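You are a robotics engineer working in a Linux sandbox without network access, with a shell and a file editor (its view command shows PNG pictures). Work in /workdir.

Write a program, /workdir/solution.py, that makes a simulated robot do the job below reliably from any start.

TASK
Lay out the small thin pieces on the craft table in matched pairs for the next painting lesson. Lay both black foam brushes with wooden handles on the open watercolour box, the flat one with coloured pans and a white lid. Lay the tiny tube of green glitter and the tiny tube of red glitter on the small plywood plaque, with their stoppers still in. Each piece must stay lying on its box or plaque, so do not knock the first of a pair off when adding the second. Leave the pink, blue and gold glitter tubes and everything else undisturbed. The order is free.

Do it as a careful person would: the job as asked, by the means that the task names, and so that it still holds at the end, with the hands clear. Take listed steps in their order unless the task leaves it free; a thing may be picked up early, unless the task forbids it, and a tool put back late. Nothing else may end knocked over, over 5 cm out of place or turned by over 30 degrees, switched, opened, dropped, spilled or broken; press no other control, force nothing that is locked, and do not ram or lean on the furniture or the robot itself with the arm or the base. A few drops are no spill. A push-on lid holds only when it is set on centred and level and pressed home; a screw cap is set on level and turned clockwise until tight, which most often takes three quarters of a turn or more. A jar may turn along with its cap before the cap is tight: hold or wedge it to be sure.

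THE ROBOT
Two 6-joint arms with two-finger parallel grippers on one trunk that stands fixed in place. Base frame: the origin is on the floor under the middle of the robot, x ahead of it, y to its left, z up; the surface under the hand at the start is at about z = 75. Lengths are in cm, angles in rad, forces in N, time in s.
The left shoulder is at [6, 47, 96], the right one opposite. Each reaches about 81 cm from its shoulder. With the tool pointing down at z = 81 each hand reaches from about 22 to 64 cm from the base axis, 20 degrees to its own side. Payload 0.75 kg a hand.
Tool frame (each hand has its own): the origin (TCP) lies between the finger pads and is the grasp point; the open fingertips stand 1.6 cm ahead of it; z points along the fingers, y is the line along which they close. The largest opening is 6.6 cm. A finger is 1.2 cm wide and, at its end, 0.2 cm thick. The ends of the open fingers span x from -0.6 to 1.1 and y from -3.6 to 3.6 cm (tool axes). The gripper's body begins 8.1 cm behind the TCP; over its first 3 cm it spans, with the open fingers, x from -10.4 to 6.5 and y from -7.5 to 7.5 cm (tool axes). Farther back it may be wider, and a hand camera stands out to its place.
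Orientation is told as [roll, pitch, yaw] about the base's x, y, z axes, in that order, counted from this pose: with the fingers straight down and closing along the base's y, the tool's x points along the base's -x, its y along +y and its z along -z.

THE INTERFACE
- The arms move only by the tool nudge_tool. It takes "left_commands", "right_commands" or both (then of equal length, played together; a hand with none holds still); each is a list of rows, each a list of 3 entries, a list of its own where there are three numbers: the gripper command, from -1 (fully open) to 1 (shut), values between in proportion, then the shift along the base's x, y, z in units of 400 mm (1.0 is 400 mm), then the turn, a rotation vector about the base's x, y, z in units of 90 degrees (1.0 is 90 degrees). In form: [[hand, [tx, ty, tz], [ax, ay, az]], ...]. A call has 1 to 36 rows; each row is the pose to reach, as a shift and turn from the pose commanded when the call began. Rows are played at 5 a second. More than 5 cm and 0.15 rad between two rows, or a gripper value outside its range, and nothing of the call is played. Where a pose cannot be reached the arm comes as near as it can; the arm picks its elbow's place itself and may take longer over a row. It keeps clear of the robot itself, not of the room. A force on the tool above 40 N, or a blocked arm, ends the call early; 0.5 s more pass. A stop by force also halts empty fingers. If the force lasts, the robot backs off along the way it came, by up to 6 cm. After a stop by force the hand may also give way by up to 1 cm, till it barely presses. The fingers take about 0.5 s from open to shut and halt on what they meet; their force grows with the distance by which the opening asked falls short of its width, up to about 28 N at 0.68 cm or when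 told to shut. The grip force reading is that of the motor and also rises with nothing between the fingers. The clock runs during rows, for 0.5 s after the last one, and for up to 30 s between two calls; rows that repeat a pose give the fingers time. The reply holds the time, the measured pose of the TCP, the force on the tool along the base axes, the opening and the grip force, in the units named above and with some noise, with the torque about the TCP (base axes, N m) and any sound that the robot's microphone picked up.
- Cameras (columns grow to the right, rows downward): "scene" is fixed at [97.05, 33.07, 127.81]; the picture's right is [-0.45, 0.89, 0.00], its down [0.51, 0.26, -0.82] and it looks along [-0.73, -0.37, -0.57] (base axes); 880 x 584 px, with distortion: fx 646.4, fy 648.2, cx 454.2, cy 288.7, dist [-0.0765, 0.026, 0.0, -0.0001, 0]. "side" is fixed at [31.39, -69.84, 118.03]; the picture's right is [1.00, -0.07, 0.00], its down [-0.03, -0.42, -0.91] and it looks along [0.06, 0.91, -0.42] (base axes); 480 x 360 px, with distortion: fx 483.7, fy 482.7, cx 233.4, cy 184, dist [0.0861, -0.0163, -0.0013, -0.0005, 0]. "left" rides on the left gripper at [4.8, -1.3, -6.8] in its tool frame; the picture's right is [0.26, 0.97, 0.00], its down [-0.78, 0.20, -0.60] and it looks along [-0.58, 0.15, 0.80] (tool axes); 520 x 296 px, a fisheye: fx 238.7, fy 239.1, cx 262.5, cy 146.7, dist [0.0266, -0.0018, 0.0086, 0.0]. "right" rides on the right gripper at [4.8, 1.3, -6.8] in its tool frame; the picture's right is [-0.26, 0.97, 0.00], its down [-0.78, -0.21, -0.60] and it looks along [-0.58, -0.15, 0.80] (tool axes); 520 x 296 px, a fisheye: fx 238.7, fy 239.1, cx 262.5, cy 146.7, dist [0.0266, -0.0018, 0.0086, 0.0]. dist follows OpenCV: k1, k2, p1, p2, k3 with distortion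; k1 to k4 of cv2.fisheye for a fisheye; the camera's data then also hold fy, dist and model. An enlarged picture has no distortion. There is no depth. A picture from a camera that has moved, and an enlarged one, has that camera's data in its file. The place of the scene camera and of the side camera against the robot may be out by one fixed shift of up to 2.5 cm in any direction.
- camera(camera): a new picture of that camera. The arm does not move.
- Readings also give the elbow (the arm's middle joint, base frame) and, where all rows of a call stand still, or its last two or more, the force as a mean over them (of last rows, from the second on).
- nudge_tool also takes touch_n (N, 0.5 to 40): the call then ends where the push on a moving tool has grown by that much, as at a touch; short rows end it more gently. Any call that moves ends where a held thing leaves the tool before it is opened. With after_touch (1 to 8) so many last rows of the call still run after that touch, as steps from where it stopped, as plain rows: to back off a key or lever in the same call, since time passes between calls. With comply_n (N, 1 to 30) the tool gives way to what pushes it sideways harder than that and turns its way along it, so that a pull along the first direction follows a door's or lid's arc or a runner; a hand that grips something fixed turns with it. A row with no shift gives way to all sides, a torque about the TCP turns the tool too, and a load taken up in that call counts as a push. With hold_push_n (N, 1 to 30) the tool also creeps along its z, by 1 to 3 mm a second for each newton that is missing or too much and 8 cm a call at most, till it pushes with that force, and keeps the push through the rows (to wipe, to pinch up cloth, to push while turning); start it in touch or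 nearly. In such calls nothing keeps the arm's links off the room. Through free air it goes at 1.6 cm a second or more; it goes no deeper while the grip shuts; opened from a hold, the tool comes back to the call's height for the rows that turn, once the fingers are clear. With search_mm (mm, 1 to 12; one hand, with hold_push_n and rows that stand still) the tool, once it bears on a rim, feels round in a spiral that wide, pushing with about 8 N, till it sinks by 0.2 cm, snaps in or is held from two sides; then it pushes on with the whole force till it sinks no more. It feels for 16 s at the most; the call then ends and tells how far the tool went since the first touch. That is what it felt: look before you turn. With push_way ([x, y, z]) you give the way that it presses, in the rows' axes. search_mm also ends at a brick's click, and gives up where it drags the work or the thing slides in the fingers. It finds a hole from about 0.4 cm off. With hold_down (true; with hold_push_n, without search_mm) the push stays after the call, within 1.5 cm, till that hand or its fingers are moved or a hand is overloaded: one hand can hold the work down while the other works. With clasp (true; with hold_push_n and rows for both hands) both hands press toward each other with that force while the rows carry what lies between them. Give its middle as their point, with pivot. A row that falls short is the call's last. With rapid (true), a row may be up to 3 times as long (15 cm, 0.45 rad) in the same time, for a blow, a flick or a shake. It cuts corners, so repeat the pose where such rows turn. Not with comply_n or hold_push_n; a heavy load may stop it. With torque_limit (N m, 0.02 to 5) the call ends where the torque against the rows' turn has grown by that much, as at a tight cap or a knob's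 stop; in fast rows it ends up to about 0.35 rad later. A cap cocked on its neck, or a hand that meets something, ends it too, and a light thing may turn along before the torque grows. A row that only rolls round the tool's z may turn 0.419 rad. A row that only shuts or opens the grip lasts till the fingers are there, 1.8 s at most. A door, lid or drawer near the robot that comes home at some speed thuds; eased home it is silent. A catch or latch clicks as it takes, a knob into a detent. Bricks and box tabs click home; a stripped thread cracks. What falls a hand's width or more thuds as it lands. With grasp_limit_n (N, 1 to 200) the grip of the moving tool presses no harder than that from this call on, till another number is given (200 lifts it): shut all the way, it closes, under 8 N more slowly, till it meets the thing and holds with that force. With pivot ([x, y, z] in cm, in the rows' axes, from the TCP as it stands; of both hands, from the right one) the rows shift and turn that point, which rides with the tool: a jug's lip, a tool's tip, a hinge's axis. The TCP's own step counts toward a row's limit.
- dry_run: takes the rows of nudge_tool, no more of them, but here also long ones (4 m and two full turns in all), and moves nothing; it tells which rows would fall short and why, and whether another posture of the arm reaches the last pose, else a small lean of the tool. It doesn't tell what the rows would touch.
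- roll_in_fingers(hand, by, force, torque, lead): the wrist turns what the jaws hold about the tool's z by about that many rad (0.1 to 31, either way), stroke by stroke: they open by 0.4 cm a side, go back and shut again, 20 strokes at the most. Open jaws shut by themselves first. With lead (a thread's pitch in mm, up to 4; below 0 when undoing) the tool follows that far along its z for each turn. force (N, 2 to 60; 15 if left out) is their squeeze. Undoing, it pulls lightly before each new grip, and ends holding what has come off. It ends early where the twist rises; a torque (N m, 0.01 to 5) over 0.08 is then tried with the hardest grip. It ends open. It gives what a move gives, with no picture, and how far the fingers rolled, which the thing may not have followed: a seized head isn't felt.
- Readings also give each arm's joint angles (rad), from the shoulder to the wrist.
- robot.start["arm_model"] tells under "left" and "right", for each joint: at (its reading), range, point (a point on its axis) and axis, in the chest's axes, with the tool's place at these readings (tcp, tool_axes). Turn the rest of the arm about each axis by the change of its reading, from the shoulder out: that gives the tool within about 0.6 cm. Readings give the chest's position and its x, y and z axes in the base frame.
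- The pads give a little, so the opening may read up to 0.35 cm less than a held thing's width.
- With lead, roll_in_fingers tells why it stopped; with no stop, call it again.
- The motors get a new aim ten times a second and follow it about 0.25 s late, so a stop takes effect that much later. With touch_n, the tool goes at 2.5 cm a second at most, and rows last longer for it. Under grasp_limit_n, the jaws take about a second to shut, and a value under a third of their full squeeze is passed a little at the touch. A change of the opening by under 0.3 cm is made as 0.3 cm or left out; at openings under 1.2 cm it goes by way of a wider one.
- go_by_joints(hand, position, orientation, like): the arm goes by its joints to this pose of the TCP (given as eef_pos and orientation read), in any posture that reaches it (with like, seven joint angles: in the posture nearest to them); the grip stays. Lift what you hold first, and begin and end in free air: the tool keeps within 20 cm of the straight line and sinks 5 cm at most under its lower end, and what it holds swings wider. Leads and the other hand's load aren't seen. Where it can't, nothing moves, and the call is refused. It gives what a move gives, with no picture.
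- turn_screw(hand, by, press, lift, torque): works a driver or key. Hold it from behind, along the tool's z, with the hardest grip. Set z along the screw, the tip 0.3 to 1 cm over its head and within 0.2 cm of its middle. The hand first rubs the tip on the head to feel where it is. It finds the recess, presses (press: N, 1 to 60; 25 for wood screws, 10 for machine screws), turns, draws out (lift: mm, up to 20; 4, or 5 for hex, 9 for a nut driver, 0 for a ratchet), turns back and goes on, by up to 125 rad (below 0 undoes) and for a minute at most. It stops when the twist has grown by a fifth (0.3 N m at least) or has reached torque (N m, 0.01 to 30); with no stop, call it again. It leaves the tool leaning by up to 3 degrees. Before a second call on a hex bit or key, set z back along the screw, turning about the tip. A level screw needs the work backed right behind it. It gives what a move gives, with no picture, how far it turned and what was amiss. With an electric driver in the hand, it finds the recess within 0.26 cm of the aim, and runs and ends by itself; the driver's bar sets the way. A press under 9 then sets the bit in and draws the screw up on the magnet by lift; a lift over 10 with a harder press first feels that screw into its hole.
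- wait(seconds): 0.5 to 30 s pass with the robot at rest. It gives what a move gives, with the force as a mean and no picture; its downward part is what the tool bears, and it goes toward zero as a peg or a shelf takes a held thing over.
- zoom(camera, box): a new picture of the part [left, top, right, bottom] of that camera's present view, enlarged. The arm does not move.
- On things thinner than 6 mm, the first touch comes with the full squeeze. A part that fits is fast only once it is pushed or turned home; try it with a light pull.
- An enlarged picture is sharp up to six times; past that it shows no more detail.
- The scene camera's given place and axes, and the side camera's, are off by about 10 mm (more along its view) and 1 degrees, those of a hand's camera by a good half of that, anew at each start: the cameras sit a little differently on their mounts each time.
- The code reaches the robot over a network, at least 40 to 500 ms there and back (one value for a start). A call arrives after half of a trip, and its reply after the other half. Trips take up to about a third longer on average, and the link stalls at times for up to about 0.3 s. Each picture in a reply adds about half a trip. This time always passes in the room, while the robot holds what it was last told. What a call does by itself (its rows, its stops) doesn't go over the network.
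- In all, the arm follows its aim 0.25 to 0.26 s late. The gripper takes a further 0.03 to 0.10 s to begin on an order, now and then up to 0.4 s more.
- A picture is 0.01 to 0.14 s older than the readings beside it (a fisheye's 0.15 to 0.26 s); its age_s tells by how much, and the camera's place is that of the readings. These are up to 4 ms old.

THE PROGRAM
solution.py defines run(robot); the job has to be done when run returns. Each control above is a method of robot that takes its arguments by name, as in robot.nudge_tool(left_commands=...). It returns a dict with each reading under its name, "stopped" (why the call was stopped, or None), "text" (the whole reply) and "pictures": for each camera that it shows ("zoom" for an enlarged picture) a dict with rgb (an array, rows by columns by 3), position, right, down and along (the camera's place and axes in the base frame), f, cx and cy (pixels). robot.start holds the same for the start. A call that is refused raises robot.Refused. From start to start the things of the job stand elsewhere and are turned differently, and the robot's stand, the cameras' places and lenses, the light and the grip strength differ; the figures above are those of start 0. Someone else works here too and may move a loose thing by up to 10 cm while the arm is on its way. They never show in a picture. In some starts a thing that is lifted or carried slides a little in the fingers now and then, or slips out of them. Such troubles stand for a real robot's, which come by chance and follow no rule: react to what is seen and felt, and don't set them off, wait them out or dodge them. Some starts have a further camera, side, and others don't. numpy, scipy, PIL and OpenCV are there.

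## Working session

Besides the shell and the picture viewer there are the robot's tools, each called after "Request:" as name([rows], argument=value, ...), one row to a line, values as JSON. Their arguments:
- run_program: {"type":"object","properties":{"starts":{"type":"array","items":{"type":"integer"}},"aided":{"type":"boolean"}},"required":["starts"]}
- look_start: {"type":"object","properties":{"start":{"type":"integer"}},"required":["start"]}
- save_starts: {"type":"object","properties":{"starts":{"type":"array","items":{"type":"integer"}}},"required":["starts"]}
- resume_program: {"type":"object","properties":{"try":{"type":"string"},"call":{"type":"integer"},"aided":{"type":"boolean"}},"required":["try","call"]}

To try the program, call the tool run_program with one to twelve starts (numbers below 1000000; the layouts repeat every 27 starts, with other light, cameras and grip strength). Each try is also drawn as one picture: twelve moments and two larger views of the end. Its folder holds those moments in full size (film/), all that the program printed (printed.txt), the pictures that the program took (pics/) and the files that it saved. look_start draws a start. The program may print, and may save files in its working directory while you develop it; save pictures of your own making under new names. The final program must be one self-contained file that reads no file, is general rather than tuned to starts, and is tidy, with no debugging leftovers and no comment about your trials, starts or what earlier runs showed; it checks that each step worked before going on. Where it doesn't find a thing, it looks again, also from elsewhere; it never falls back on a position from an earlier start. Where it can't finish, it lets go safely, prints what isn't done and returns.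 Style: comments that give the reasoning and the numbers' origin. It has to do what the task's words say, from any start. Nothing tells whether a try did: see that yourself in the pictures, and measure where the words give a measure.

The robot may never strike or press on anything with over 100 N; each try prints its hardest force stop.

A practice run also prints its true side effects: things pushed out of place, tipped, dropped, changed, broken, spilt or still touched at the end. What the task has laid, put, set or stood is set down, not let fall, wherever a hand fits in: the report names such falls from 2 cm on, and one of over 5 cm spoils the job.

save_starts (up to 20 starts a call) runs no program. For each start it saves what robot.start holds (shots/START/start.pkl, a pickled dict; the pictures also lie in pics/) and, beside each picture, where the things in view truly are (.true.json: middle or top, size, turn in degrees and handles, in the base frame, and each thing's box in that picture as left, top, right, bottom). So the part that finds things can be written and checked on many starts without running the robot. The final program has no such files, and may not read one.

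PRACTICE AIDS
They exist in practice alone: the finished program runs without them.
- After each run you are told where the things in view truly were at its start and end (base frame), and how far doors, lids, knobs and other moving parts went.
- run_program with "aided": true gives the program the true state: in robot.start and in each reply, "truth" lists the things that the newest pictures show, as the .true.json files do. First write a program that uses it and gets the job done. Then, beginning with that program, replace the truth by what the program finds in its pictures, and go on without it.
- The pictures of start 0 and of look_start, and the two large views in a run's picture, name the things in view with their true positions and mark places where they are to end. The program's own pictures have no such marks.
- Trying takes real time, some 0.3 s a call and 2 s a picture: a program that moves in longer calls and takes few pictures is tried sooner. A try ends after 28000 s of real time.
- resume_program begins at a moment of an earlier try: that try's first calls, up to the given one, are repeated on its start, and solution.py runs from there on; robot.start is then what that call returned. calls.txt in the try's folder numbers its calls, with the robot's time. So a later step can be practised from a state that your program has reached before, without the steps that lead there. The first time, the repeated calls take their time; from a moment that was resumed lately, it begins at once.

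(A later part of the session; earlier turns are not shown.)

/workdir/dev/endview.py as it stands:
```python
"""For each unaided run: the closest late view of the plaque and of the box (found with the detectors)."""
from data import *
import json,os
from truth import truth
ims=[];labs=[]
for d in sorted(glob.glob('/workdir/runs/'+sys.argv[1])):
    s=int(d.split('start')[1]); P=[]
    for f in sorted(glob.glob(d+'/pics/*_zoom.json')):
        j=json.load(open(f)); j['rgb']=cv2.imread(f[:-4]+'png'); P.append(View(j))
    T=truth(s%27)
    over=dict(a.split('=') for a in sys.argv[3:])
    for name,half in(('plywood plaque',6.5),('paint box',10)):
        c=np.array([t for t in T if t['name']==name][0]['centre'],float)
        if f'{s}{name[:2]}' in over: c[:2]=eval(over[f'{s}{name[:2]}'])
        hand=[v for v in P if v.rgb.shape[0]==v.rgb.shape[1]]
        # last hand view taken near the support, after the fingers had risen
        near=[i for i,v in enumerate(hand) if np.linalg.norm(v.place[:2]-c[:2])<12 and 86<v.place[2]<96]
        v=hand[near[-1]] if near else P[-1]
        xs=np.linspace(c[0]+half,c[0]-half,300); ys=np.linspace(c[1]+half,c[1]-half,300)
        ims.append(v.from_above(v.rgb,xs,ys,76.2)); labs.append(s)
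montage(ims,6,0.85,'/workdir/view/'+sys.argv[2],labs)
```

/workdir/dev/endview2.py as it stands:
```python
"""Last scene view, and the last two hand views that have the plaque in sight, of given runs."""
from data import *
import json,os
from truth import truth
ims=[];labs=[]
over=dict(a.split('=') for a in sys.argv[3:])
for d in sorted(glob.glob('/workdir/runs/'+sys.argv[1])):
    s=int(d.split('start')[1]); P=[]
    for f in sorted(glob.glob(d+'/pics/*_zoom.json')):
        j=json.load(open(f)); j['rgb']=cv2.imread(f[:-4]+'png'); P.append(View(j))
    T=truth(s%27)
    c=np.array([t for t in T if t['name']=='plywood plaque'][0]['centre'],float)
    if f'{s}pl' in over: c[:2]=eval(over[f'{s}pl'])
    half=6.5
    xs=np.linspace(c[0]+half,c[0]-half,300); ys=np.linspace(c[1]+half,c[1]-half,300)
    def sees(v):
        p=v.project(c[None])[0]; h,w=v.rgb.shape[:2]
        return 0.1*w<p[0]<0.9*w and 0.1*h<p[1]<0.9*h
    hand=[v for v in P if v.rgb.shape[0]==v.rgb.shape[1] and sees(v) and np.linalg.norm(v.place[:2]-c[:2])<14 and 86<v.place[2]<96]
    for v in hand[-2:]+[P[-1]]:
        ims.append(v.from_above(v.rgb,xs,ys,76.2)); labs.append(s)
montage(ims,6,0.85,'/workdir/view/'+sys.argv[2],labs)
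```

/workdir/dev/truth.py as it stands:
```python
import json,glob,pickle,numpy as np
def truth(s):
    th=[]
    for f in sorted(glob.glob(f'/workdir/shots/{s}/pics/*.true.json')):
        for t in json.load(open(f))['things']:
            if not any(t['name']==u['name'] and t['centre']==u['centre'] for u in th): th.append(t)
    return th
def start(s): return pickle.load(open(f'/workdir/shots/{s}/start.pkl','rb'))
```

View /workdir/view/e1015.png

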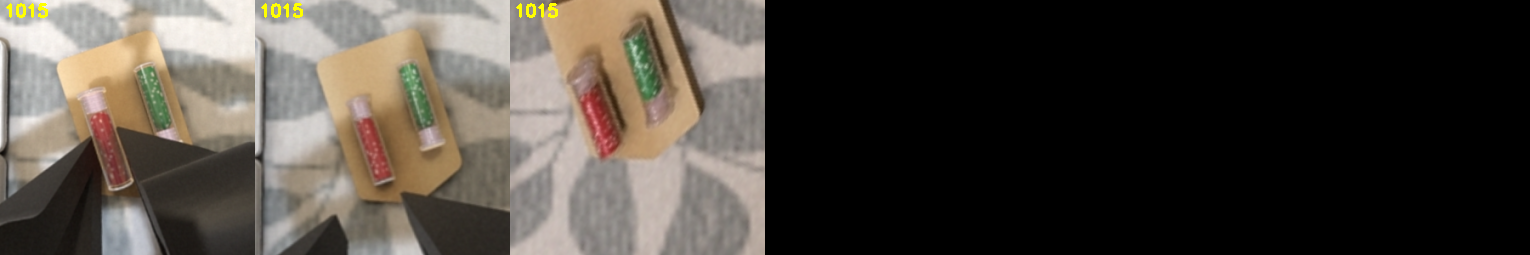

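Request:
run_program(starts=[1021,1022,1023,1024,1025,1026,1027])

```text
start 1021: the program ran to its end; ended at 232 s after 113 calls; force stops 0; side effects: none; picture: runs/025_start1021/film.png
truly, at the start (base frame, cm): foam brush middle [24.1, -7.3, 75.6], turned -97.0 degrees; paint box middle [50.9, 6.5, 75.8], turned -103.0 degrees; foam brush middle [38.0, 20.2, 75.6], turned 90.0 degrees; glitter tube middle [35.6, -10.1, 75.6], turned -170.0 degrees; plywood plaque middle [48.0, -22.5, 75.3], turned 68.0 degrees; glitter tube middle [34.7, -20.1, 75.6], turned 165.0 degrees; stopper middle [34.3, -22.4, 75.7], turned 165.0 degrees; lemon yellow marker cap middle [63.0, -25.7, 83.8], turned -175.0 degrees; grey marker cap middle [64.3, -28.6, 84.5], turned -116.0 degrees; white marker cap middle [63.7, -23.1, 83.9], turned 165.0 degrees; small cotton boll middle [58.7, -34.1, 78.8], turned 180.0 degrees; bunny tail middle [60.4, -32.7, 79.9], turned -180.0 degrees; statice sprig middle [59.1, -35.1, 79.3], turned 180.0 degrees; cotton boll middle [59.8, -31.2, 79.1], turned -180.0 degrees; sponge middle [52.5, 24.0, 76.6]; royal blue marker cap middle [66.5, -26.4, 85.8], turned 3.0 degrees
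truly, at the end (base frame, cm): foam brush middle [48.5, 5.0, 77.0], turned -101.0 degrees; paint box middle [50.8, 6.5, 75.8], turned -103.0 degrees; foam brush middle [45.7, 7.5, 77.0], turned 78.0 degrees; glitter tube middle [48.3, -21.3, 76.2], turned -118.0 degrees; plywood plaque middle [48.0, -22.5, 75.3], turned 68.0 degrees; glitter tube middle [46.8, -23.8, 76.2], turned -117.0 degrees; stopper middle [48.9, -24.6, 76.3], turned -117.0 degrees; white paint jar lid middle [53.0, 37.0, 79.7], turned -90.0 degrees; stopper middle [50.4, -22.2, 76.3], turned -118.0 degrees; white paint jar middle [53.0, 37.0, 77.5], turned -90.0 degrees; sponge middle [52.5, 24.0, 76.6]; pink paint jar lid middle [53.0, 45.0, 79.7], turned -90.0 degrees; small cotton boll middle [58.7, -34.1, 78.8], turned 180.0 degrees; statice sprig middle [59.1, -35.1, 79.3], turned 180.0 degrees; pink paint jar middle [53.0, 45.0, 77.5], turned -90.0 degrees; bunny tail middle [60.4, -32.7, 79.9], turned -180.0 degrees
Both brushes lie on the watercolour box and both tubes on the plaque.

start 1022: the program ran to its end; ended at 240 s after 120 calls; force stops 0; side effects: none; picture: runs/025_start1022/film.png
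truly, at the start (base frame, cm): foam brush middle [26.8, -4.1, 75.6], turned -86.0 degrees; paint box middle [46.6, 2.2, 75.8], turned 98.0 degrees; foam brush middle [27.3, 30.3, 75.6], turned 32.0 degrees; glitter tube middle [35.6, -10.1, 75.6], turned -170.0 degrees; plywood plaque middle [51.2, -22.1, 75.3], turned 29.0 degrees; glitter tube middle [34.7, -20.2, 75.6], turned 165.0 degrees; sponge middle [52.5, 24.0, 76.6]; stopper middle [34.3, -22.4, 75.7], turned 165.0 degrees; stopper middle [36.3, -12.3, 75.7], turned -170.0 degrees; white paint jar lid middle [53.0, 37.0, 79.7], turned -90.0 degrees; clay-filled pot middle [65.0, -0.8, 77.0], turned 180.0 degrees; lemon yellow marker cap middle [63.0, -25.7, 83.8], turned -175.0 degrees; stopper middle [67.2, 15.5, 76.0], turned -57.0 degrees; white marker cap middle [63.7, -23.1, 83.9], turned 165.0 degrees; white paint jar middle [53.0, 37.0, 77.5], turned -90.0 degrees; grey marker cap middle [64.3, -28.6, 84.5], turned -116.0 degrees
truly, at the end (base frame, cm): foam brush middle [51.7, 4.0, 77.1], turned -84.0 degrees; paint box middle [46.5, 2.2, 75.8], turned 98.0 degrees; foam brush middle [48.2, 2.6, 77.0], turned 98.0 degrees; glitter tube middle [49.5, -23.1, 76.2], turned 39.0 degrees; plywood plaque middle [51.2, -22.1, 75.3], turned 29.0 degrees; glitter tube middle [51.9, -21.2, 76.2], turned -142.0 degrees; white paint jar lid middle [53.0, 37.0, 79.7], turned -90.0 degrees; stopper middle [47.9, -21.5, 76.3], turned 39.0 degrees; white paint jar middle [53.0, 37.0, 77.5], turned -90.0 degrees; sponge middle [52.5, 24.0, 76.6]; pink paint jar lid middle [53.0, 45.0, 79.7], turned -90.0 degrees; stopper middle [53.4, -22.9, 76.3], turned -142.0 degrees; small cotton boll middle [58.7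, -34.1, 78.8], turned 180.0 degrees; statice sprig middle [59.1, -35.1, 79.3], turned 180.0 degrees; pink paint jar middle [53.0, 45.0, 77.5], turned -90.0 degrees; bunny tail middle [60.4, -32.7, 79.9], turned 180.0 degrees
Both brushes lie on the watercolour box and both tubes on the plaque.

start 1023: the program ran to its end; ended at 245 s after 118 calls; force stops 0; side effects: none; picture: runs/025_start1023/film.png
truly, at the start (base frame, cm): foam brush middle [22.1, -6.1, 75.6], turned 93.0 degrees; paint box middle [44.0, 1.0, 75.8], turned -90.0 degrees; foam brush middle [31.8, 7.1, 75.6], turned -96.0 degrees; glitter tube middle [30.6, -15.1, 75.6], turned -170.0 degrees; plywood plaque middle [42.5, -14.8, 75.3], turned -177.0 degrees; glitter tube middle [29.7, -25.2, 75.6], turned 165.0 degrees; lemon yellow marker cap middle [58.0, -30.7, 83.8], turned -175.0 degrees; grey marker cap middle [59.3, -33.6, 84.5], turned -116.0 degrees; bunny tail middle [55.4, -37.7, 79.9], turned 180.0 degrees; white marker cap middle [58.7, -28.1, 83.9], turned 165.0 degrees; statice sprig middle [54.1, -40.1, 79.3], turned 180.0 degrees; mint marker cap middle [60.6, -35.2, 84.2], turned -126.0 degrees; royal blue marker cap middle [61.5, -31.4, 85.8], turned 3.0 degrees; cotton boll middle [54.8, -36.3, 79.1], turned 180.0 degrees; small cotton boll middle [53.7, -39.1, 78.8], turned 180.0 degrees; lilac marker cap middle [61.9, -32.6, 85.8], turned 160.0 degrees
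truly, at the end (base frame, cm): foam brush middle [39.0, 0.4, 77.0], turned -93.0 degrees; paint box middle [44.0, 1.0, 75.8], turned -90.0 degrees; foam brush middle [42.5, 0.6, 77.1], turned 90.0 degrees; glitter tube middle [41.1, -15.4, 76.2], turned -2.0 degrees; plywood plaque middle [42.5, -14.8, 75.3], turned -177.0 degrees; glitter tube middle [44.4, -14.7, 76.2], turned 178.0 degrees; white paint jar lid middle [48.0, 32.0, 79.7], turned -90.0 degrees; pink paint jar lid middle [48.0, 40.0, 79.7], turned -90.0 degrees; white paint jar middle [48.0, 32.0, 77.5], turned -90.0 degrees; pink paint jar middle [48.0, 40.0, 77.5], turned -90.0 degrees; small cotton boll middle [53.7, -39.1, 78.8], turned 180.0 degrees; statice sprig middle [54.1, -40.1, 79.3], turned 180.0 degrees; stopper middle [44.5, -16.9, 76.3], turned 178.0 degrees; cotton boll middle [54.8, -36.3, 79.1], turned 180.0 degrees; bunny tail middle [55.4, -37.7, 79.9], turned 180.0 degrees; lemon yellow marker cap middle [58.0, -30.7, 83.8], turned -175.0 degrees
Both brushes lie on the watercolour box and both tubes on the plaque.

start 1024: the program ran to its end; ended at 224 s after 123 calls; force stops 0; side effects: none; picture: runs/025_start1024/film.png
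truly, at the start (base frame, cm): foam brush middle [36.1, 2.8, 75.6], turned 21.0 degrees; paint box middle [57.3, 6.5, 75.8], turned 101.0 degrees; foam brush middle [31.7, 25.7, 75.6], turned 23.0 degrees; glitter tube middle [40.6, -10.1, 75.6], turned -170.0 degrees; plywood plaque middle [54.9, -23.2, 75.3], turned -168.0 degrees; glitter tube middle [39.7, -20.2, 75.6], turned 165.0 degrees; stopper middle [39.3, -22.4, 75.7], turned 165.0 degrees; stopper middle [41.3, -12.3, 75.7], turned -170.0 degrees; sponge middle [57.5, 24.0, 76.6]; white paint jar lid middle [58.0, 37.0, 79.7], turned -90.0 degrees; white paint jar middle [58.0, 37.0, 77.5], turned -90.0 degrees; lemon yellow marker cap middle [68.0, -25.7, 83.8], turned -175.0 degrees; white marker cap middle [68.7, -23.1, 83.9], turned 165.0 degrees; grey marker cap middle [69.3, -28.6, 84.5], turned -116.0 degrees; cotton boll middle [64.8, -31.3, 79.1], turned 180.0 degrees; small cotton boll middle [63.7, -34.1, 78.8], turned 180.0 degrees
truly, at the end (base frame, cm): foam brush middle [59.1, 8.0, 77.0], turned -79.0 degrees; paint box middle [57.3, 6.5, 75.8], turned 101.0 degrees; foam brush middle [62.1, 8.8, 77.0], turned 100.0 degrees; glitter tube middle [53.8, -24.2, 76.2], turned 57.0 degrees; plywood plaque middle [54.9, -23.2, 75.3], turned -168.0 degrees; glitter tube middle [56.0, -21.7, 76.2], turned -127.0 degrees; white paint jar lid middle [58.0, 37.0, 79.7], turned -90.0 degrees; stopper middle [51.9, -23.0, 76.3], turned 57.0 degrees; white paint jar middle [58.0, 37.0, 77.5], turned -90.0 degrees; pink paint jar lid middle [58.0, 45.0, 79.7], turned -90.0 degrees; sponge middle [57.5, 24.0, 76.6]; pink paint jar middle [58.0, 45.0, 77.5], turned -90.0 degrees; stopper middle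 [57.9, -22.9, 76.3], turned -127.0 degrees; small cotton boll middle [63.7, -34.1, 78.8], turned 180.0 degrees; statice sprig middle [64.1, -35.1, 79.3], turned 180.0 degrees; cotton boll middle [64.8, -31.3, 79.1], turned 180.0 degrees
Both brushes lie on the watercolour box and both tubes on the plaque.

start 1025: the program ran to its end; ended at 255 s after 124 calls; force stops 0; side effects: none; picture: runs/025_start1025/film.png
truly, at the start (base frame, cm): foam brush middle [27.5, 6.5, 75.6], turned 168.0 degrees; paint box middle [53.9, 10.6, 75.8], turned 178.0 degrees; foam brush middle [37.3, 21.4, 75.6], turned 39.0 degrees; glitter tube middle [35.6, -10.1, 75.6], turned -170.0 degrees; plywood plaque middle [52.8, -9.0, 75.3], turned 93.0 degrees; glitter tube middle [34.7, -20.2, 75.6], turned 165.0 degrees; stopper middle [34.3, -22.4, 75.7], turned 165.0 degrees; stopper middle [36.3, -12.3, 75.7], turned -170.0 degrees; lemon yellow marker cap middle [63.0, -25.7, 83.8], turned -175.0 degrees; white marker cap middle [63.7, -23.1, 83.9], turned 165.0 degrees; grey marker cap middle [64.3, -28.6, 84.5], turned -116.0 degrees; cotton boll middle [59.8, -31.3, 79.1], turned 180.0 degrees; bunny tail middle [60.4, -32.7, 79.9], turned 180.0 degrees; sponge middle [52.5, 24.0, 76.6]; small cotton boll middle [58.7, -34.1, 78.8], turned 180.0 degrees; pale pink marker cap middle [66.1, -21.4, 84.0], turned 7.0 degrees
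truly, at the end (base frame, cm): foam brush middle [54.1, 12.0, 77.1], turned -1.0 degrees; paint box middle [53.9, 10.6, 75.8], turned 178.0 degrees; foam brush middle [54.5, 15.3, 77.0], turned 179.0 degrees; glitter tube middle [52.6, -11.0, 76.2], turned 88.0 degrees; plywood plaque middle [52.8, -9.0, 75.3], turned 93.0 degrees; glitter tube middle [52.4, -7.7, 76.2], turned -93.0 degrees; white paint jar lid middle [53.0, 37.0, 79.7], turned -90.0 degrees; white paint jar middle [53.0, 37.0, 77.5], turned -90.0 degrees; pink paint jar lid middle [53.0, 45.0, 79.7], turned -90.0 degrees; sponge middle [52.5, 24.0, 76.6]; pink paint jar middle [53.0, 45.0, 77.5], turned -90.0 degrees; small cotton boll middle [58.7, -34.1, 78.8], turned 180.0 degrees; statice sprig middle [59.1, -35.1, 79.3], turned 180.0 degrees; bunny tail middle [60.4, -32.7, 79.9], turned 180.0 degrees; cotton boll middle [59.8, -31.3, 79.1], turned 180.0 degrees; seed head middle [60.6, -35.4, 79.4], turned 180.0 degrees
Both brushes lie on the watercolour box and both tubes on the plaque.

start 1026: the program ran to its end; ended at 201 s after 115 calls; force stops 0; side effects: none; picture: runs/025_start1026/film.png
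truly, at the start (base frame, cm): foam brush middle [40.5, 1.9, 75.6], turned -65.0 degrees; paint box middle [56.0, 8.5, 75.8], turned 176.0 degrees; foam brush middle [38.0, 18.9, 75.6], turned -72.0 degrees; glitter tube middle [40.6, -10.1, 75.6], turned -170.0 degrees; plywood plaque middle [56.4, -17.7, 75.3], turned -161.0 degrees; glitter tube middle [39.7, -20.2, 75.6], turned 165.0 degrees; stopper middle [39.3, -22.4, 75.7], turned 165.0 degrees; stopper middle [41.3, -12.3, 75.7], turned -170.0 degrees; sponge middle [57.5, 24.0, 76.6]; lemon yellow marker cap middle [68.0, -25.7, 83.8], turned -175.0 degrees; white paint jar lid middle [58.0, 37.0, 79.7], turned -90.0 degrees; white marker cap middle [68.7, -23.1, 83.9], turned 165.0 degrees; cotton boll middle [64.8, -31.3, 79.1], turned 180.0 degrees; small cotton boll middle [63.7, -34.1, 78.8], turned 180.0 degrees; statice sprig middle [64.1, -35.1, 79.3], turned 180.0 degrees; bunny tail middle [65.4, -32.7, 79.9], turned 180.0 degrees
truly, at the end (base frame, cm): foam brush middle [55.4, 10.0, 77.1], turned -4.0 degrees; paint box middle [56.0, 8.5, 75.8], turned 176.0 degrees; foam brush middle [56.2, 13.2, 77.0], turned 176.0 degrees; glitter tube middle [55.8, -18.9, 76.2], turned 73.0 degrees; plywood plaque middle [56.4, -17.7, 75.3], turned -161.0 degrees; glitter tube middle [56.9, -15.9, 76.2], turned -106.0 degrees; white paint jar lid middle [58.0, 37.0, 79.7], turned -90.0 degrees; white paint jar middle [58.0, 37.0, 77.5], turned -90.0 degrees; stopper middle [53.6, -18.4, 76.3], turned 73.0 degrees; pink paint jar lid middle [58.0, 45.0, 79.7], turned -90.0 degrees; sponge middle [57.5, 24.0, 76.6]; pink paint jar middle [58.0, 45.0, 77.5], turned -90.0 degrees; small cotton boll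 middle [63.7, -34.1, 78.8], turned 180.0 degrees; statice sprig middle [64.1, -35.1, 79.3], turned 180.0 degrees; cotton boll middle [64.8, -31.3, 79.1], turned 180.0 degrees; bunny tail middle [65.4, -32.7, 79.9], turned 180.0 degrees
Both brushes lie on the watercolour box and both tubes on the plaque.

start 1027: the program ran to its end; ended at 261 s after 147 calls; force stops 0; side effects: none; picture: runs/025_start1027/film.png
truly, at the start (base frame, cm): foam brush middle [31.0, 7.7, 75.6], turned -99.0 degrees; paint box middle [48.5, 12.3, 75.8], turned -104.0 degrees; foam brush middle [28.1, 22.2, 75.6], turned 136.0 degrees; glitter tube middle [35.6, -5.1, 75.6], turned -170.0 degrees; plywood plaque middle [52.5, -6.3, 75.3], turned -44.0 degrees; glitter tube middle [34.7, -15.2, 75.6], turned 165.0 degrees; stopper middle [36.3, -7.3, 75.7], turned -170.0 degrees; stopper middle [34.3, -17.4, 75.7], turned 165.0 degrees; sponge middle [52.5, 29.0, 76.6]; white paint jar lid middle [53.0, 42.0, 79.7], turned -90.0 degrees; white paint jar middle [53.0, 42.0, 77.5], turned -90.0 degrees; lemon yellow marker cap middle [63.0, -20.7, 83.8], turned -175.0 degrees; white marker cap middle [63.7, -18.1, 83.9], turned 165.0 degrees; grey marker cap middle [64.3, -23.6, 84.5], turned -116.0 degrees; pale pink marker cap middle [66.1, -16.4, 84.0], turned 7.0 degrees; cotton boll middle [59.8, -26.3, 79.1], turned 180.0 degrees
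truly, at the end (base frame, cm): foam brush middle [47.2, 12.3, 77.1], turned 76.0 degrees; paint box middle [48.5, 12.3, 75.8], turned -104.0 degrees; foam brush middle [43.8, 13.0, 77.0], turned -103.0 degrees; glitter tube middle [51.5, -4.6, 76.2], turned 101.0 degrees; plywood plaque middle [52.5, -6.3, 75.3], turned -44.0 degrees; glitter tube middle [52.6, -7.6, 76.2], turned -79.0 degrees; white paint jar lid middle [53.0, 42.0, 79.7], turned -90.0 degrees; sponge middle [52.5, 29.0, 76.6]; white paint jar middle [53.0, 42.0, 77.5], turned -90.0 degrees; statice sprig middle [59.1, -30.1, 79.3], turned 180.0 degrees; small cotton boll middle [58.7, -29.1, 78.8], turned 180.0 degrees; pink paint jar lid middle [53.0, 50.0, 79.7], turned -90.0 degrees; bunny tail middle [60.4, -27.7, 79.9], turned 180.0 degrees; seed head middle [60.6, -30.4, 79.4], turned 180.0 degrees; cotton boll middle [59.8, -26.3, 79.1], turned 180.0 degrees; pink paint jar middle [53.0, 50.0, 77.5], turned -90.0 degrees
Both brushes lie on the watercolour box and both tubes on the plaque.
```

Request:
run_program(starts=[1028,1029,1030,1031,1032,1033])

```text
start 1028: the program ran to its end; ended at 243 s after 122 calls; force stops 0; side effects: none; picture: runs/026_start1028/film.png
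truly, at the start (base frame, cm): foam brush middle [26.1, 1.3, 75.6], turned -59.0 degrees; paint box middle [45.2, 5.6, 75.8], turned 87.0 degrees; foam brush middle [34.2, 25.2, 75.6], turned 85.0 degrees; glitter tube middle [30.6, -10.1, 75.6], turned -170.0 degrees; plywood plaque middle [48.6, -22.8, 75.3], turned 16.0 degrees; glitter tube middle [29.7, -20.2, 75.6], turned 165.0 degrees; sponge middle [47.5, 24.0, 76.6]; stopper middle [31.3, -12.3, 75.7], turned -170.0 degrees; stopper middle [29.3, -22.4, 75.7], turned 165.0 degrees; white marker cap middle [58.7, -23.1, 83.9], turned 165.0 degrees; lemon yellow marker cap middle [58.0, -25.7, 83.8], turned -175.0 degrees; pale pink marker cap middle [61.1, -21.4, 84.0], turned 7.0 degrees; grey marker cap middle [59.3, -28.6, 84.5], turned -116.0 degrees; royal blue marker cap middle [61.5, -26.4, 85.8], turned 3.0 degrees; ivory marker cap middle [62.8, -25.4, 85.7], turned 30.0 degrees; lilac marker cap middle [61.9, -27.6, 85.8], turned 160.0 degrees
truly, at the end (base frame, cm): foam brush middle [50.0, 6.7, 77.0], turned -90.0 degrees; paint box middle [44.9, 5.7, 75.8], turned 87.0 degrees; foam brush middle [46.3, 5.9, 77.1], turned 90.0 degrees; glitter tube middle [49.1, -21.8, 76.2], turned 40.0 degrees; plywood plaque middle [48.6, -22.8, 75.3], turned 16.0 degrees; glitter tube middle [46.1, -23.2, 76.2], turned -141.0 degrees; white paint jar lid middle [48.0, 37.0, 79.7], turned -90.0 degrees; white paint jar middle [48.0, 37.0, 77.5], turned -90.0 degrees; sponge middle [47.5, 24.0, 76.6]; pink paint jar lid middle [48.0, 45.0, 79.7], turned -90.0 degrees; stopper middle [47.7, -24.8, 76.3], turned -141.0 degrees; statice sprig middle [54.1, -35.1, 79.3], turned 180.0 degrees; small cotton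 boll middle [53.7, -34.1, 78.8], turned 180.0 degrees; bunny tail middle [55.4, -32.7, 79.9], turned 180.0 degrees; cotton boll middle [54.8, -31.3, 79.1], turned 180.0 degrees; pink paint jar middle [48.0, 45.0, 77.5], turned -90.0 degrees
Both brushes lie on the watercolour box and both tubes on the plaque.

start 1029: the program ran to its end; ended at 224 s after 124 calls; force stops 0; side effects: none; picture: runs/026_start1029/film.png
truly, at the start (base frame, cm): foam brush middle [28.4, 8.1, 75.6], turned 163.0 degrees; paint box middle [45.9, 5.4, 75.8], turned 88.0 degrees; foam brush middle [36.2, 29.4, 75.6], turned 17.0 degrees; glitter tube middle [35.6, -10.1, 75.6], turned -170.0 degrees; plywood plaque middle [54.0, -22.8, 75.3], turned 28.0 degrees; glitter tube middle [34.7, -20.2, 75.6], turned 165.0 degrees; stopper middle [36.3, -12.3, 75.7], turned -170.0 degrees; stopper middle [34.3, -22.4, 75.7], turned 165.0 degrees; sponge middle [52.5, 24.0, 76.6]; white marker cap middle [63.7, -23.1, 83.9], turned 165.0 degrees; lemon yellow marker cap middle [63.0, -25.7, 83.8], turned -175.0 degrees; pale pink marker cap middle [66.1, -21.4, 84.0], turned 7.0 degrees; grey marker cap middle [64.3, -28.6, 84.5], turned -116.0 degrees; clay-filled pot middle [62.8, -8.3, 77.0], turned 30.0 degrees; cotton boll middle [59.8, -31.3, 79.1], turned 180.0 degrees; royal blue marker cap middle [66.5, -26.4, 85.8], turned 3.0 degrees
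truly, at the end (base frame, cm): foam brush middle [47.5, 5.4, 77.0], turned 90.0 degrees; paint box middle [45.9, 5.4, 75.8], turned 89.0 degrees; foam brush middle [51.0, 5.6, 77.0], turned -88.0 degrees; glitter tube middle [54.8, -21.7, 76.2], turned 36.0 degrees; plywood plaque middle [54.0, -22.8, 75.3], turned 28.0 degrees; glitter tube middle [51.9, -22.9, 76.2], turned -147.0 degrees; white paint jar lid middle [53.0, 37.0, 79.7], turned -90.0 degrees; white paint jar middle [53.0, 37.0, 77.5], turned -90.0 degrees; pink paint jar lid middle [53.0, 45.0, 79.7], turned -90.0 degrees; sponge middle [52.5, 24.0, 76.6]; stopper middle [53.3, -24.6, 76.3], turned -147.0 degrees; pink paint jar middle [53.0, 45.0, 77.5], turned -90.0 degrees; small cotton boll middle [58.7, -34.1, 78.8], turned 180.0 degrees; statice sprig middle [59.1, -35.1, 79.3], turned 180.0 degrees; stopper middle [53.3, -20.0, 76.3], turned 36.0 degrees; bunny tail middle [60.4, -32.7, 79.9], turned 180.0 degrees
Both brushes lie on the watercolour box and both tubes on the plaque.

start 1030: the program ran to its end; ended at 229 s after 124 calls; force stops 0; side effects: none; picture: runs/026_start1030/film.png
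truly, at the start (base frame, cm): foam brush middle [41.3, 6.1, 75.6], turned -89.0 degrees; paint box middle [53.7, 0.4, 75.8], turned 176.0 degrees; foam brush middle [31.5, 13.6, 75.6], turned -117.0 degrees; glitter tube middle [40.6, -15.1, 75.6], turned -170.0 degrees; plywood plaque middle [55.2, -13.9, 75.3], turned -138.0 degrees; glitter tube middle [39.7, -25.2, 75.6], turned 165.0 degrees; stopper middle [39.3, -27.4, 75.7], turned 165.0 degrees; stopper middle [41.2, -17.3, 75.7], turned -170.0 degrees; lemon yellow marker cap middle [68.0, -30.7, 83.8], turned -175.0 degrees; white marker cap middle [68.7, -28.1, 83.9], turned 165.0 degrees; cotton boll middle [64.8, -36.3, 79.1], turned 180.0 degrees; grey marker cap middle [69.3, -33.6, 84.5], turned -116.0 degrees; small cotton boll middle [63.7, -39.1, 78.8], turned 180.0 degrees; bunny tail middle [65.4, -37.7, 79.9], turned 180.0 degrees; statice sprig middle [64.1, -40.1, 79.3], turned 180.0 degrees; sponge middle [57.5, 19.0, 76.6]
truly, at the end (base frame, cm): foam brush middle [52.4, 2.0, 77.1], turned -2.0 degrees; paint box middle [53.7, 0.4, 75.8], turned 176.0 degrees; foam brush middle [52.5, 5.2, 77.0], turned 177.0 degrees; glitter tube middle [54.3, -15.0, 76.2], turned -98.0 degrees; plywood plaque middle [55.2, -13.9, 75.3], turned -138.0 degrees; glitter tube middle [55.2, -12.1, 76.2], turned -97.0 degrees; white paint jar lid middle [58.0, 32.0, 79.7], turned -90.0 degrees; pink paint jar lid middle [58.0, 40.0, 79.7], turned -90.0 degrees; white paint jar middle [58.0, 32.0, 77.5], turned -90.0 degrees; pink paint jar middle [58.0, 40.0, 77.5], turned -90.0 degrees; sponge middle [57.5, 19.0, 76.6]; small cotton boll middle [63.7, -39.1, 78.8], turned 180.0 degrees; stopper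 middle [56.6, -15.1, 76.3], turned -98.0 degrees; statice sprig middle [64.1, -40.1, 79.3], turned 180.0 degrees; cotton boll middle [64.8, -36.3, 79.1], turned 180.0 degrees; bunny tail middle [65.4, -37.7, 79.9], turned 180.0 degrees
Both brushes lie on the watercolour box and both tubes on the plaque.

start 1031: the program ran to its end; ended at 280 s after 150 calls; force stops 0; side effects: none; picture: runs/026_start1031/film.png
truly, at the start (base frame, cm): foam brush middle [26.2, 2.4, 75.6], turned -92.0 degrees; paint box middle [49.3, 7.8, 75.8], turned 80.0 degrees; foam brush middle [28.8, 13.3, 75.6], turned 171.0 degrees; glitter tube middle [35.6, -10.1, 75.6], turned -170.0 degrees; plywood plaque middle [51.9, -10.8, 75.3], turned -18.0 degrees; glitter tube middle [34.7, -20.2, 75.6], turned 165.0 degrees; sponge middle [52.5, 24.0, 76.6]; stopper middle [36.3, -12.3, 75.7], turned -170.0 degrees; stopper middle [34.3, -22.4, 75.7], turned 165.0 degrees; clay-filled pot middle [65.0, -0.8, 77.0], turned 180.0 degrees; white paint jar lid middle [53.0, 37.0, 79.7], turned -90.0 degrees; stopper middle [67.2, 15.5, 76.0], turned -57.0 degrees; white paint jar middle [53.0, 37.0, 77.5], turned -90.0 degrees; clay-filled pot middle [62.8, -8.3, 77.0], turned 30.0 degrees; sequin sachet middle [67.8, 18.7, 76.0], turned 177.0 degrees; glitter tube middle [69.4, 16.3, 75.8], turned -57.0 degrees
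truly, at the end (base frame, cm): foam brush middle [54.8, 6.9, 77.1], turned -100.0 degrees; paint box middle [49.3, 7.8, 75.8], turned 80.0 degrees; foam brush middle [51.4, 7.7, 77.0], turned 80.0 degrees; glitter tube middle [51.8, -12.4, 76.2], turned 97.0 degrees; plywood plaque middle [51.9, -10.8, 75.3], turned -18.0 degrees; glitter tube middle [50.1, -9.6, 76.2], turned -83.0 degrees; white paint jar lid middle [53.0, 37.0, 79.7], turned -90.0 degrees; white paint jar middle [53.0, 37.0, 77.5], turned -90.0 degrees; pink paint jar lid middle [53.0, 45.0, 79.7], turned -90.0 degrees; sponge middle [52.5, 24.0, 76.6]; pink paint jar middle [53.0, 45.0, 77.5], turned -90.0 degrees; small cotton boll middle [58.7, -34.1, 78.8], turned 180.0 degrees; statice sprig middle [59.1, -35.1, 79.3], turned 180.0 degrees; bunny tail middle [60.4, -32.7, 79.9], turned 180.0 degrees; cotton boll middle [59.8, -31.3, 79.1], turned 180.0 degrees; seed head middle [60.6, -35.4, 79.4], turned 180.0 degrees
Both brushes lie on the watercolour box and both tubes on the plaque.

start 1032: the program ran to its end; ended at 246 s after 124 calls; force stops 0; side effects: none; picture: runs/026_start1032/film.png
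truly, at the start (base frame, cm): foam brush middle [27.2, 3.6, 75.6], turned -142.0 degrees; paint box middle [50.7, 6.3, 75.8], turned 3.0 degrees; foam brush middle [29.5, 21.0, 75.6], turned -56.0 degrees; glitter tube middle [35.6, -10.1, 75.6], turned -170.0 degrees; plywood plaque middle [48.6, -15.9, 75.3], turned -172.0 degrees; glitter tube middle [34.7, -20.2, 75.6], turned 165.0 degrees; stopper middle [36.3, -12.3, 75.7], turned -170.0 degrees; stopper middle [34.3, -22.4, 75.7], turned 165.0 degrees; white marker cap middle [63.7, -23.1, 83.9], turned 165.0 degrees; lemon yellow marker cap middle [63.0, -25.7, 83.8], turned -175.0 degrees; pale pink marker cap middle [66.1, -21.4, 84.0], turned 7.0 degrees; cotton boll middle [59.8, -31.3, 79.1], turned 180.0 degrees; grey marker cap middle [64.3, -28.6, 84.5], turned -116.0 degrees; clay-filled pot middle [62.8, -8.3, 77.0], turned 30.0 degrees; bunny tail middle [60.4, -32.7, 79.9], turned 180.0 degrees; royal blue marker cap middle [66.5, -26.4, 85.8], turned 3.0 degrees
truly, at the end (base frame, cm): foam brush middle [50.1, 4.9, 77.1], turned 3.0 degrees; paint box middle [50.7, 6.3, 75.8], turned 3.0 degrees; foam brush middle [51.1, 1.6, 77.0], turned -178.0 degrees; glitter tube middle [48.3, -17.2, 76.2], turned 64.0 degrees; plywood plaque middle [48.6, -15.9, 75.3], turned -172.0 degrees; glitter tube middle [49.5, -14.6, 76.2], turned -121.0 degrees; white paint jar lid middle [53.0, 37.0, 79.7], turned -90.0 degrees; white paint jar middle [53.0, 37.0, 77.5], turned -90.0 degrees; sponge middle [52.5, 24.0, 76.6]; stopper middle [46.2, -16.3, 76.3], turned 64.0 degrees; pink paint jar lid middle [53.0, 45.0, 79.7], turned -90.0 degrees; small cotton boll middle [58.7, -34.1, 78.8], turned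 180.0 degrees; statice sprig middle [59.1, -35.1, 79.3], turned 180.0 degrees; pink paint jar middle [53.0, 45.0, 77.5], turned -90.0 degrees; bunny tail middle [60.4, -32.7, 79.9], turned 180.0 degrees; cotton boll middle [59.8, -31.3, 79.1], turned 180.0 degrees
Both brushes lie on the watercolour box and both tubes on the plaque.

start 1033: the program ran to its end; ended at 392 s after 183 calls; force stops 0; side effects: none; picture: runs/026_start1033/film.png
truly, at the start (base frame, cm): foam brush middle [27.1, 5.2, 75.6], turned 45.0 degrees; paint box middle [47.9, 0.8, 75.8], turned 5.0 degrees; foam brush middle [37.2, 19.1, 75.6], turned -110.0 degrees; glitter tube middle [35.6, -10.1, 75.6], turned -170.0 degrees; plywood plaque middle [48.5, -18.2, 75.3], turned 124.0 degrees; glitter tube middle [34.7, -20.2, 75.6], turned 165.0 degrees; stopper middle [34.3, -22.4, 75.7], turned 165.0 degrees; stopper middle [36.3, -12.3, 75.7], turned -170.0 degrees; lemon yellow marker cap middle [63.0, -25.7, 83.8], turned -175.0 degrees; white marker cap middle [63.7, -23.1, 83.9], turned 165.0 degrees; sponge middle [52.5, 24.0, 76.6]; grey marker cap middle [64.3, -28.6, 84.5], turned -116.0 degrees; pale pink marker cap middle [66.1, -21.4, 84.0], turned 7.0 degrees; royal blue marker cap middle [66.5, -26.4, 85.8], turned 3.0 degrees; cotton boll middle [59.8, -31.3, 79.1], turned 180.0 degrees; bunny tail middle [60.4, -32.7, 79.9], turned 180.0 degrees
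truly, at the end (base frame, cm): foam brush middle [50.1, -4.8, 77.1], turned 8.0 degrees; paint box middle [47.9, 0.8, 75.8], turned 5.0 degrees; foam brush middle [48.0, -1.4, 77.0], turned -169.0 degrees; glitter tube middle [49.0, -20.0, 76.2], turned 73.0 degrees; plywood plaque middle [48.5, -18.2, 75.3], turned 124.0 degrees; glitter tube middle [48.9, -16.9, 76.2], turned -106.0 degrees; white paint jar lid middle [53.0, 37.0, 79.7], turned -90.0 degrees; stopper middle [46.8, -19.5, 76.3], turned 73.0 degrees; white paint jar middle [53.0, 37.0, 77.5], turned -90.0 degrees; sponge middle [52.5, 24.0, 76.6]; pink paint jar lid middle [53.0, 45.0, 79.7], turned -90.0 degrees; small cotton boll middle [58.7, -34.1, 78.8], turned 180.0 degrees; statice sprig middle [59.1, -35.1, 79.3], turned 180.0 degrees; stopper middle [51.2, -17.3, 76.3], turned -106.0 degrees; pink paint jar middle [53.0, 45.0, 77.5], turned -90.0 degrees; bunny tail middle [60.4, -32.7, 79.9], turned 180.0 degrees
Both brushes lie on the watercolour box and both tubes on the plaque.
```

```bash
cd /workdir/dev && python endview.py '025*' e025.png; python endview2.py '025*' f025.png; md5sum ../solution.py
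```

```text
f894dba7847159cb288d6922faf4ea04  ../solution.py
```

View /workdir/view/e025.png

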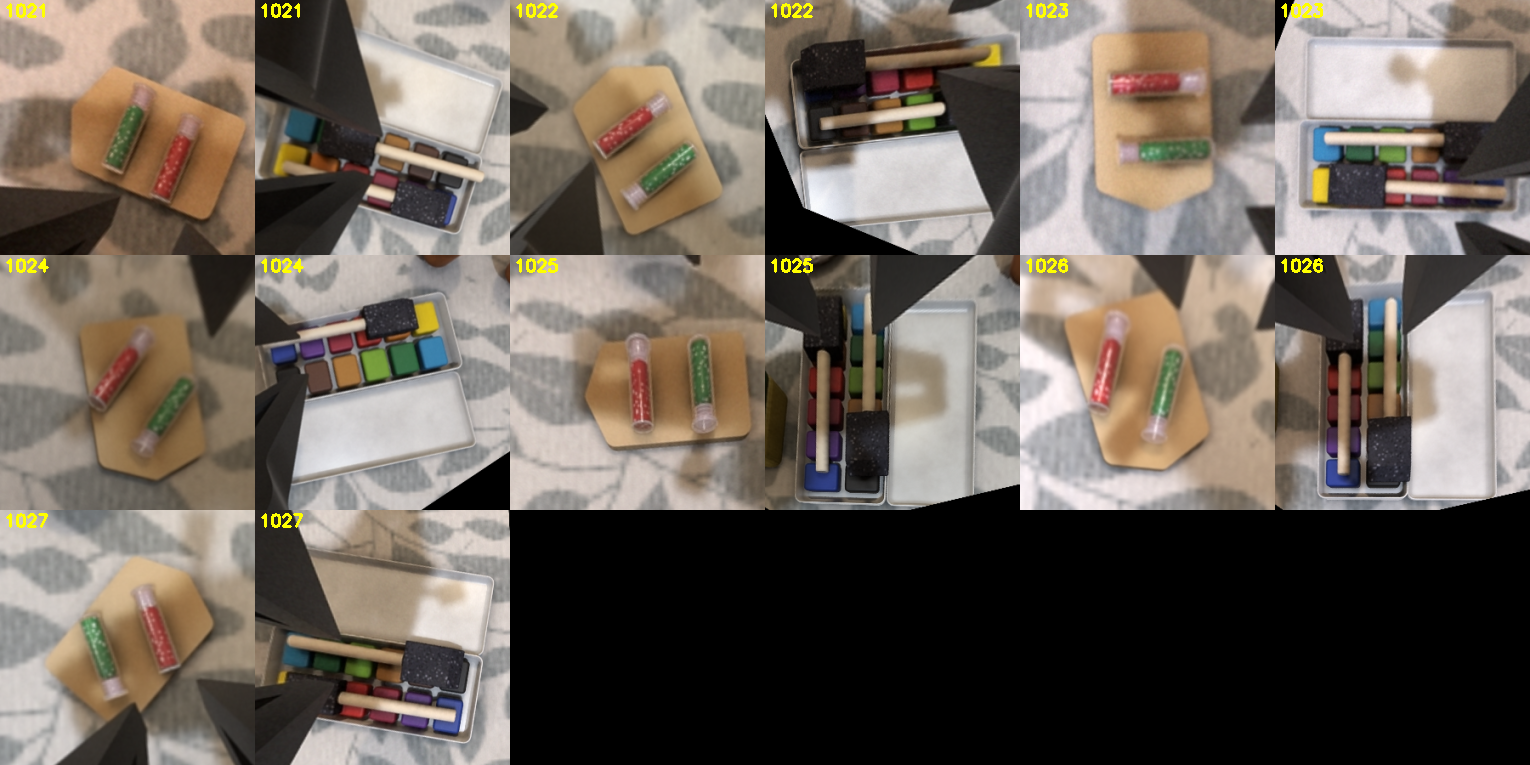

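```bash
cd /workdir/dev && python endview.py '026*' e026.png; head -12 ../runs/026_start1033/calls.txt | cut -c1-260; wc -l ../runs/026_start1033/calls.txt
```

```text
1 2.7 s nudge_tool
2 5.3 s nudge_tool
3 5.7 s zoom
4 7.1 s nudge_tool
5 7.5 s zoom
6 10.9 s nudge_tool
7 11.3 s zoom
8 14.2 s nudge_tool
9 14.5 s zoom
10 17.8 s nudge_tool
11 19.4 s nudge_tool
12 19.8 s zoom
183 ../runs/026_start1033/calls.txt
```

View /workdir/view/e026.png

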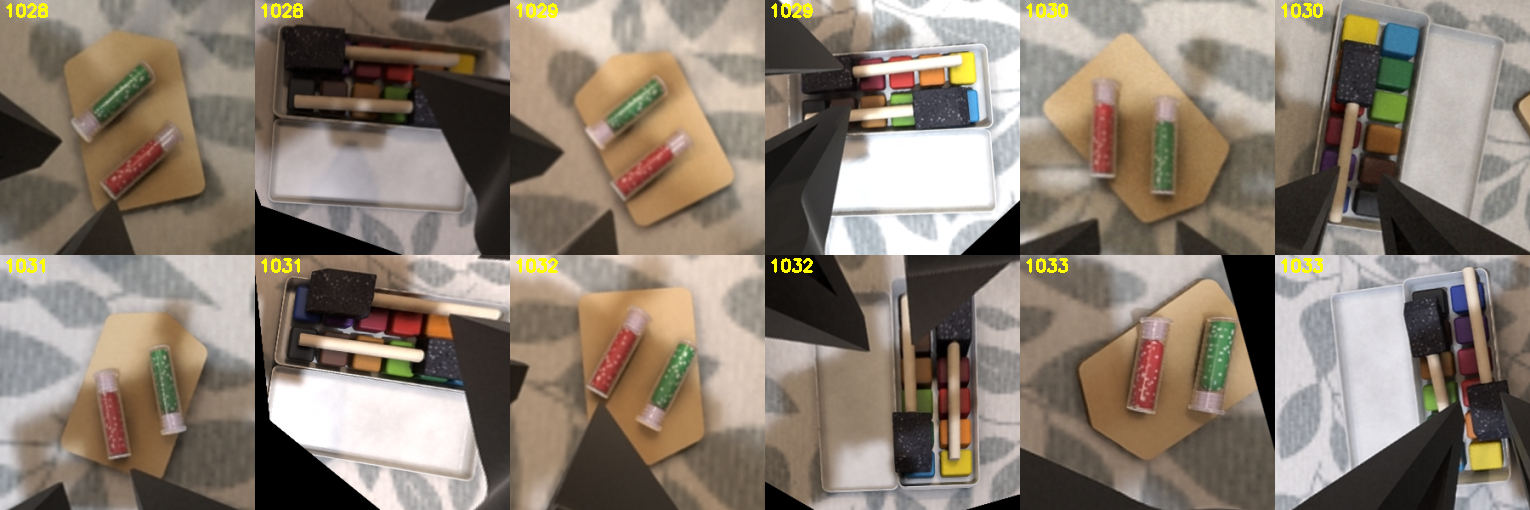

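View /workdir/runs/026_start1033/film.png

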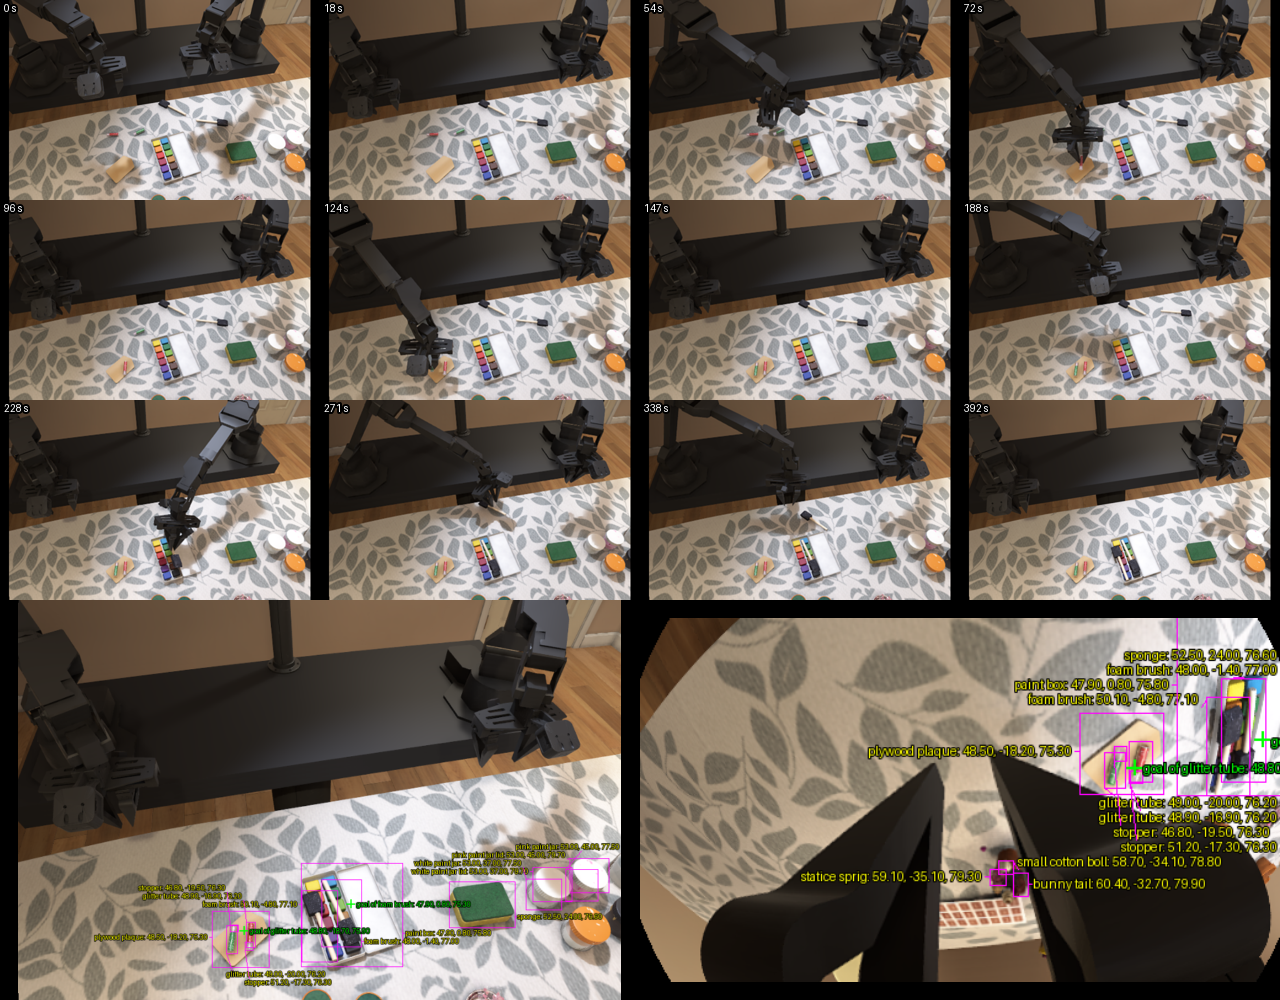

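```bash
cd /workdir/dev && sed -n 112,183p ../runs/026_start1033/calls.txt | tr '\n' ';'; echo; ls ../runs/026_start1033/pics | grep png | tail -45 | tr '\n' ' '; cat ../runs/026_start1033/printed.txt
```

```text
112 242.5 s nudge_tool;113 243.9 s nudge_tool;114 246.2 s nudge_tool;115 248.3 s nudge_tool;116 248.7 s zoom;117 256.9 s nudge_tool;118 258.6 s nudge_tool;119 258.9 s zoom;120 263.8 s nudge_tool;121 267.8 s nudge_tool;122 268.2 s zoom;123 270.9 s nudge_tool;124 271.3 s zoom;125 273.7 s nudge_tool;126 274.0 s zoom;127 276.8 s nudge_tool;128 277.1 s zoom;129 280.1 s nudge_tool;130 283.5 s nudge_tool;131 285.2 s nudge_tool;132 286.8 s nudge_tool;133 289.1 s nudge_tool;134 291.0 s nudge_tool;135 291.3 s zoom;136 295.6 s nudge_tool;137 296.0 s zoom;138 298.1 s nudge_tool;139 298.4 s zoom;140 302.0 s nudge_tool;141 302.4 s zoom;142 305.5 s nudge_tool;143 305.9 s zoom;144 309.4 s nudge_tool;145 311.0 s nudge_tool;146 311.4 s zoom;147 314.9 s nudge_tool;148 315.3 s zoom;149 318.4 s nudge_tool;150 318.8 s zoom;151 322.6 s nudge_tool;152 330.0 s nudge_tool;153 337.8 s nudge_tool;154 341.1 s nudge_tool;155 341.4 s zoom;156 344.1 s nudge_tool;157 344.5 s zoom;158 347.1 s nudge_tool;159 347.4 s zoom;160 350.4 s nudge_tool;161 350.8 s zoom;162 353.0 s nudge_tool;163 353.4 s zoom;164 356.4 s nudge_tool;165 360.4 s nudge_tool;166 360.7 s zoom;167 361.6 s zoom;168 364.3 s nudge_tool;169 364.6 s zoom;170 367.2 s nudge_tool;171 367.6 s zoom;172 369.8 s nudge_tool;173 370.2 s zoom;174 372.4 s nudge_tool;175 372.8 s zoom;176 374.8 s nudge_tool;177 376.4 s nudge_tool;178 378.6 s nudge_tool;179 380.8 s nudge_tool;180 381.1 s zoom;181 389.2 s nudge_tool;182 391.2 s nudge_tool;183 391.6 s zoom;
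095_zoom.png 098_zoom.png 100_zoom.png 102_zoom.png 105_zoom.png 108_zoom.png 111_zoom.png 113_zoom.png 118_zoom.png 120_zoom.png 123_zoom.png 125_zoom.png 129_zoom.png 130_zoom.png 132_zoom.png 134_zoom.png 136_zoom.png 139_zoom.png 144_zoom.png 148_zoom.png 151_zoom.png 154_zoom.png 156_zoom.png 158_zoom.png 166_zoom.png 168_zoom.png 170_zoom.png 173_zoom.png 175_zoom.png 178_zoom.png 180_zoom.png 183_zoom.png 189_zoom.png 191_zoom.png 193_zoom.png 195_zoom.png 197_zoom.png 201_zoom.png 202_zoom.png 204_zoom.png 206_zoom.png 208_zoom.png 210_zoom.png 216_zoom.png 219_zoom.png Both brushes lie on the watercolour box and both tubes on the plaque.
```

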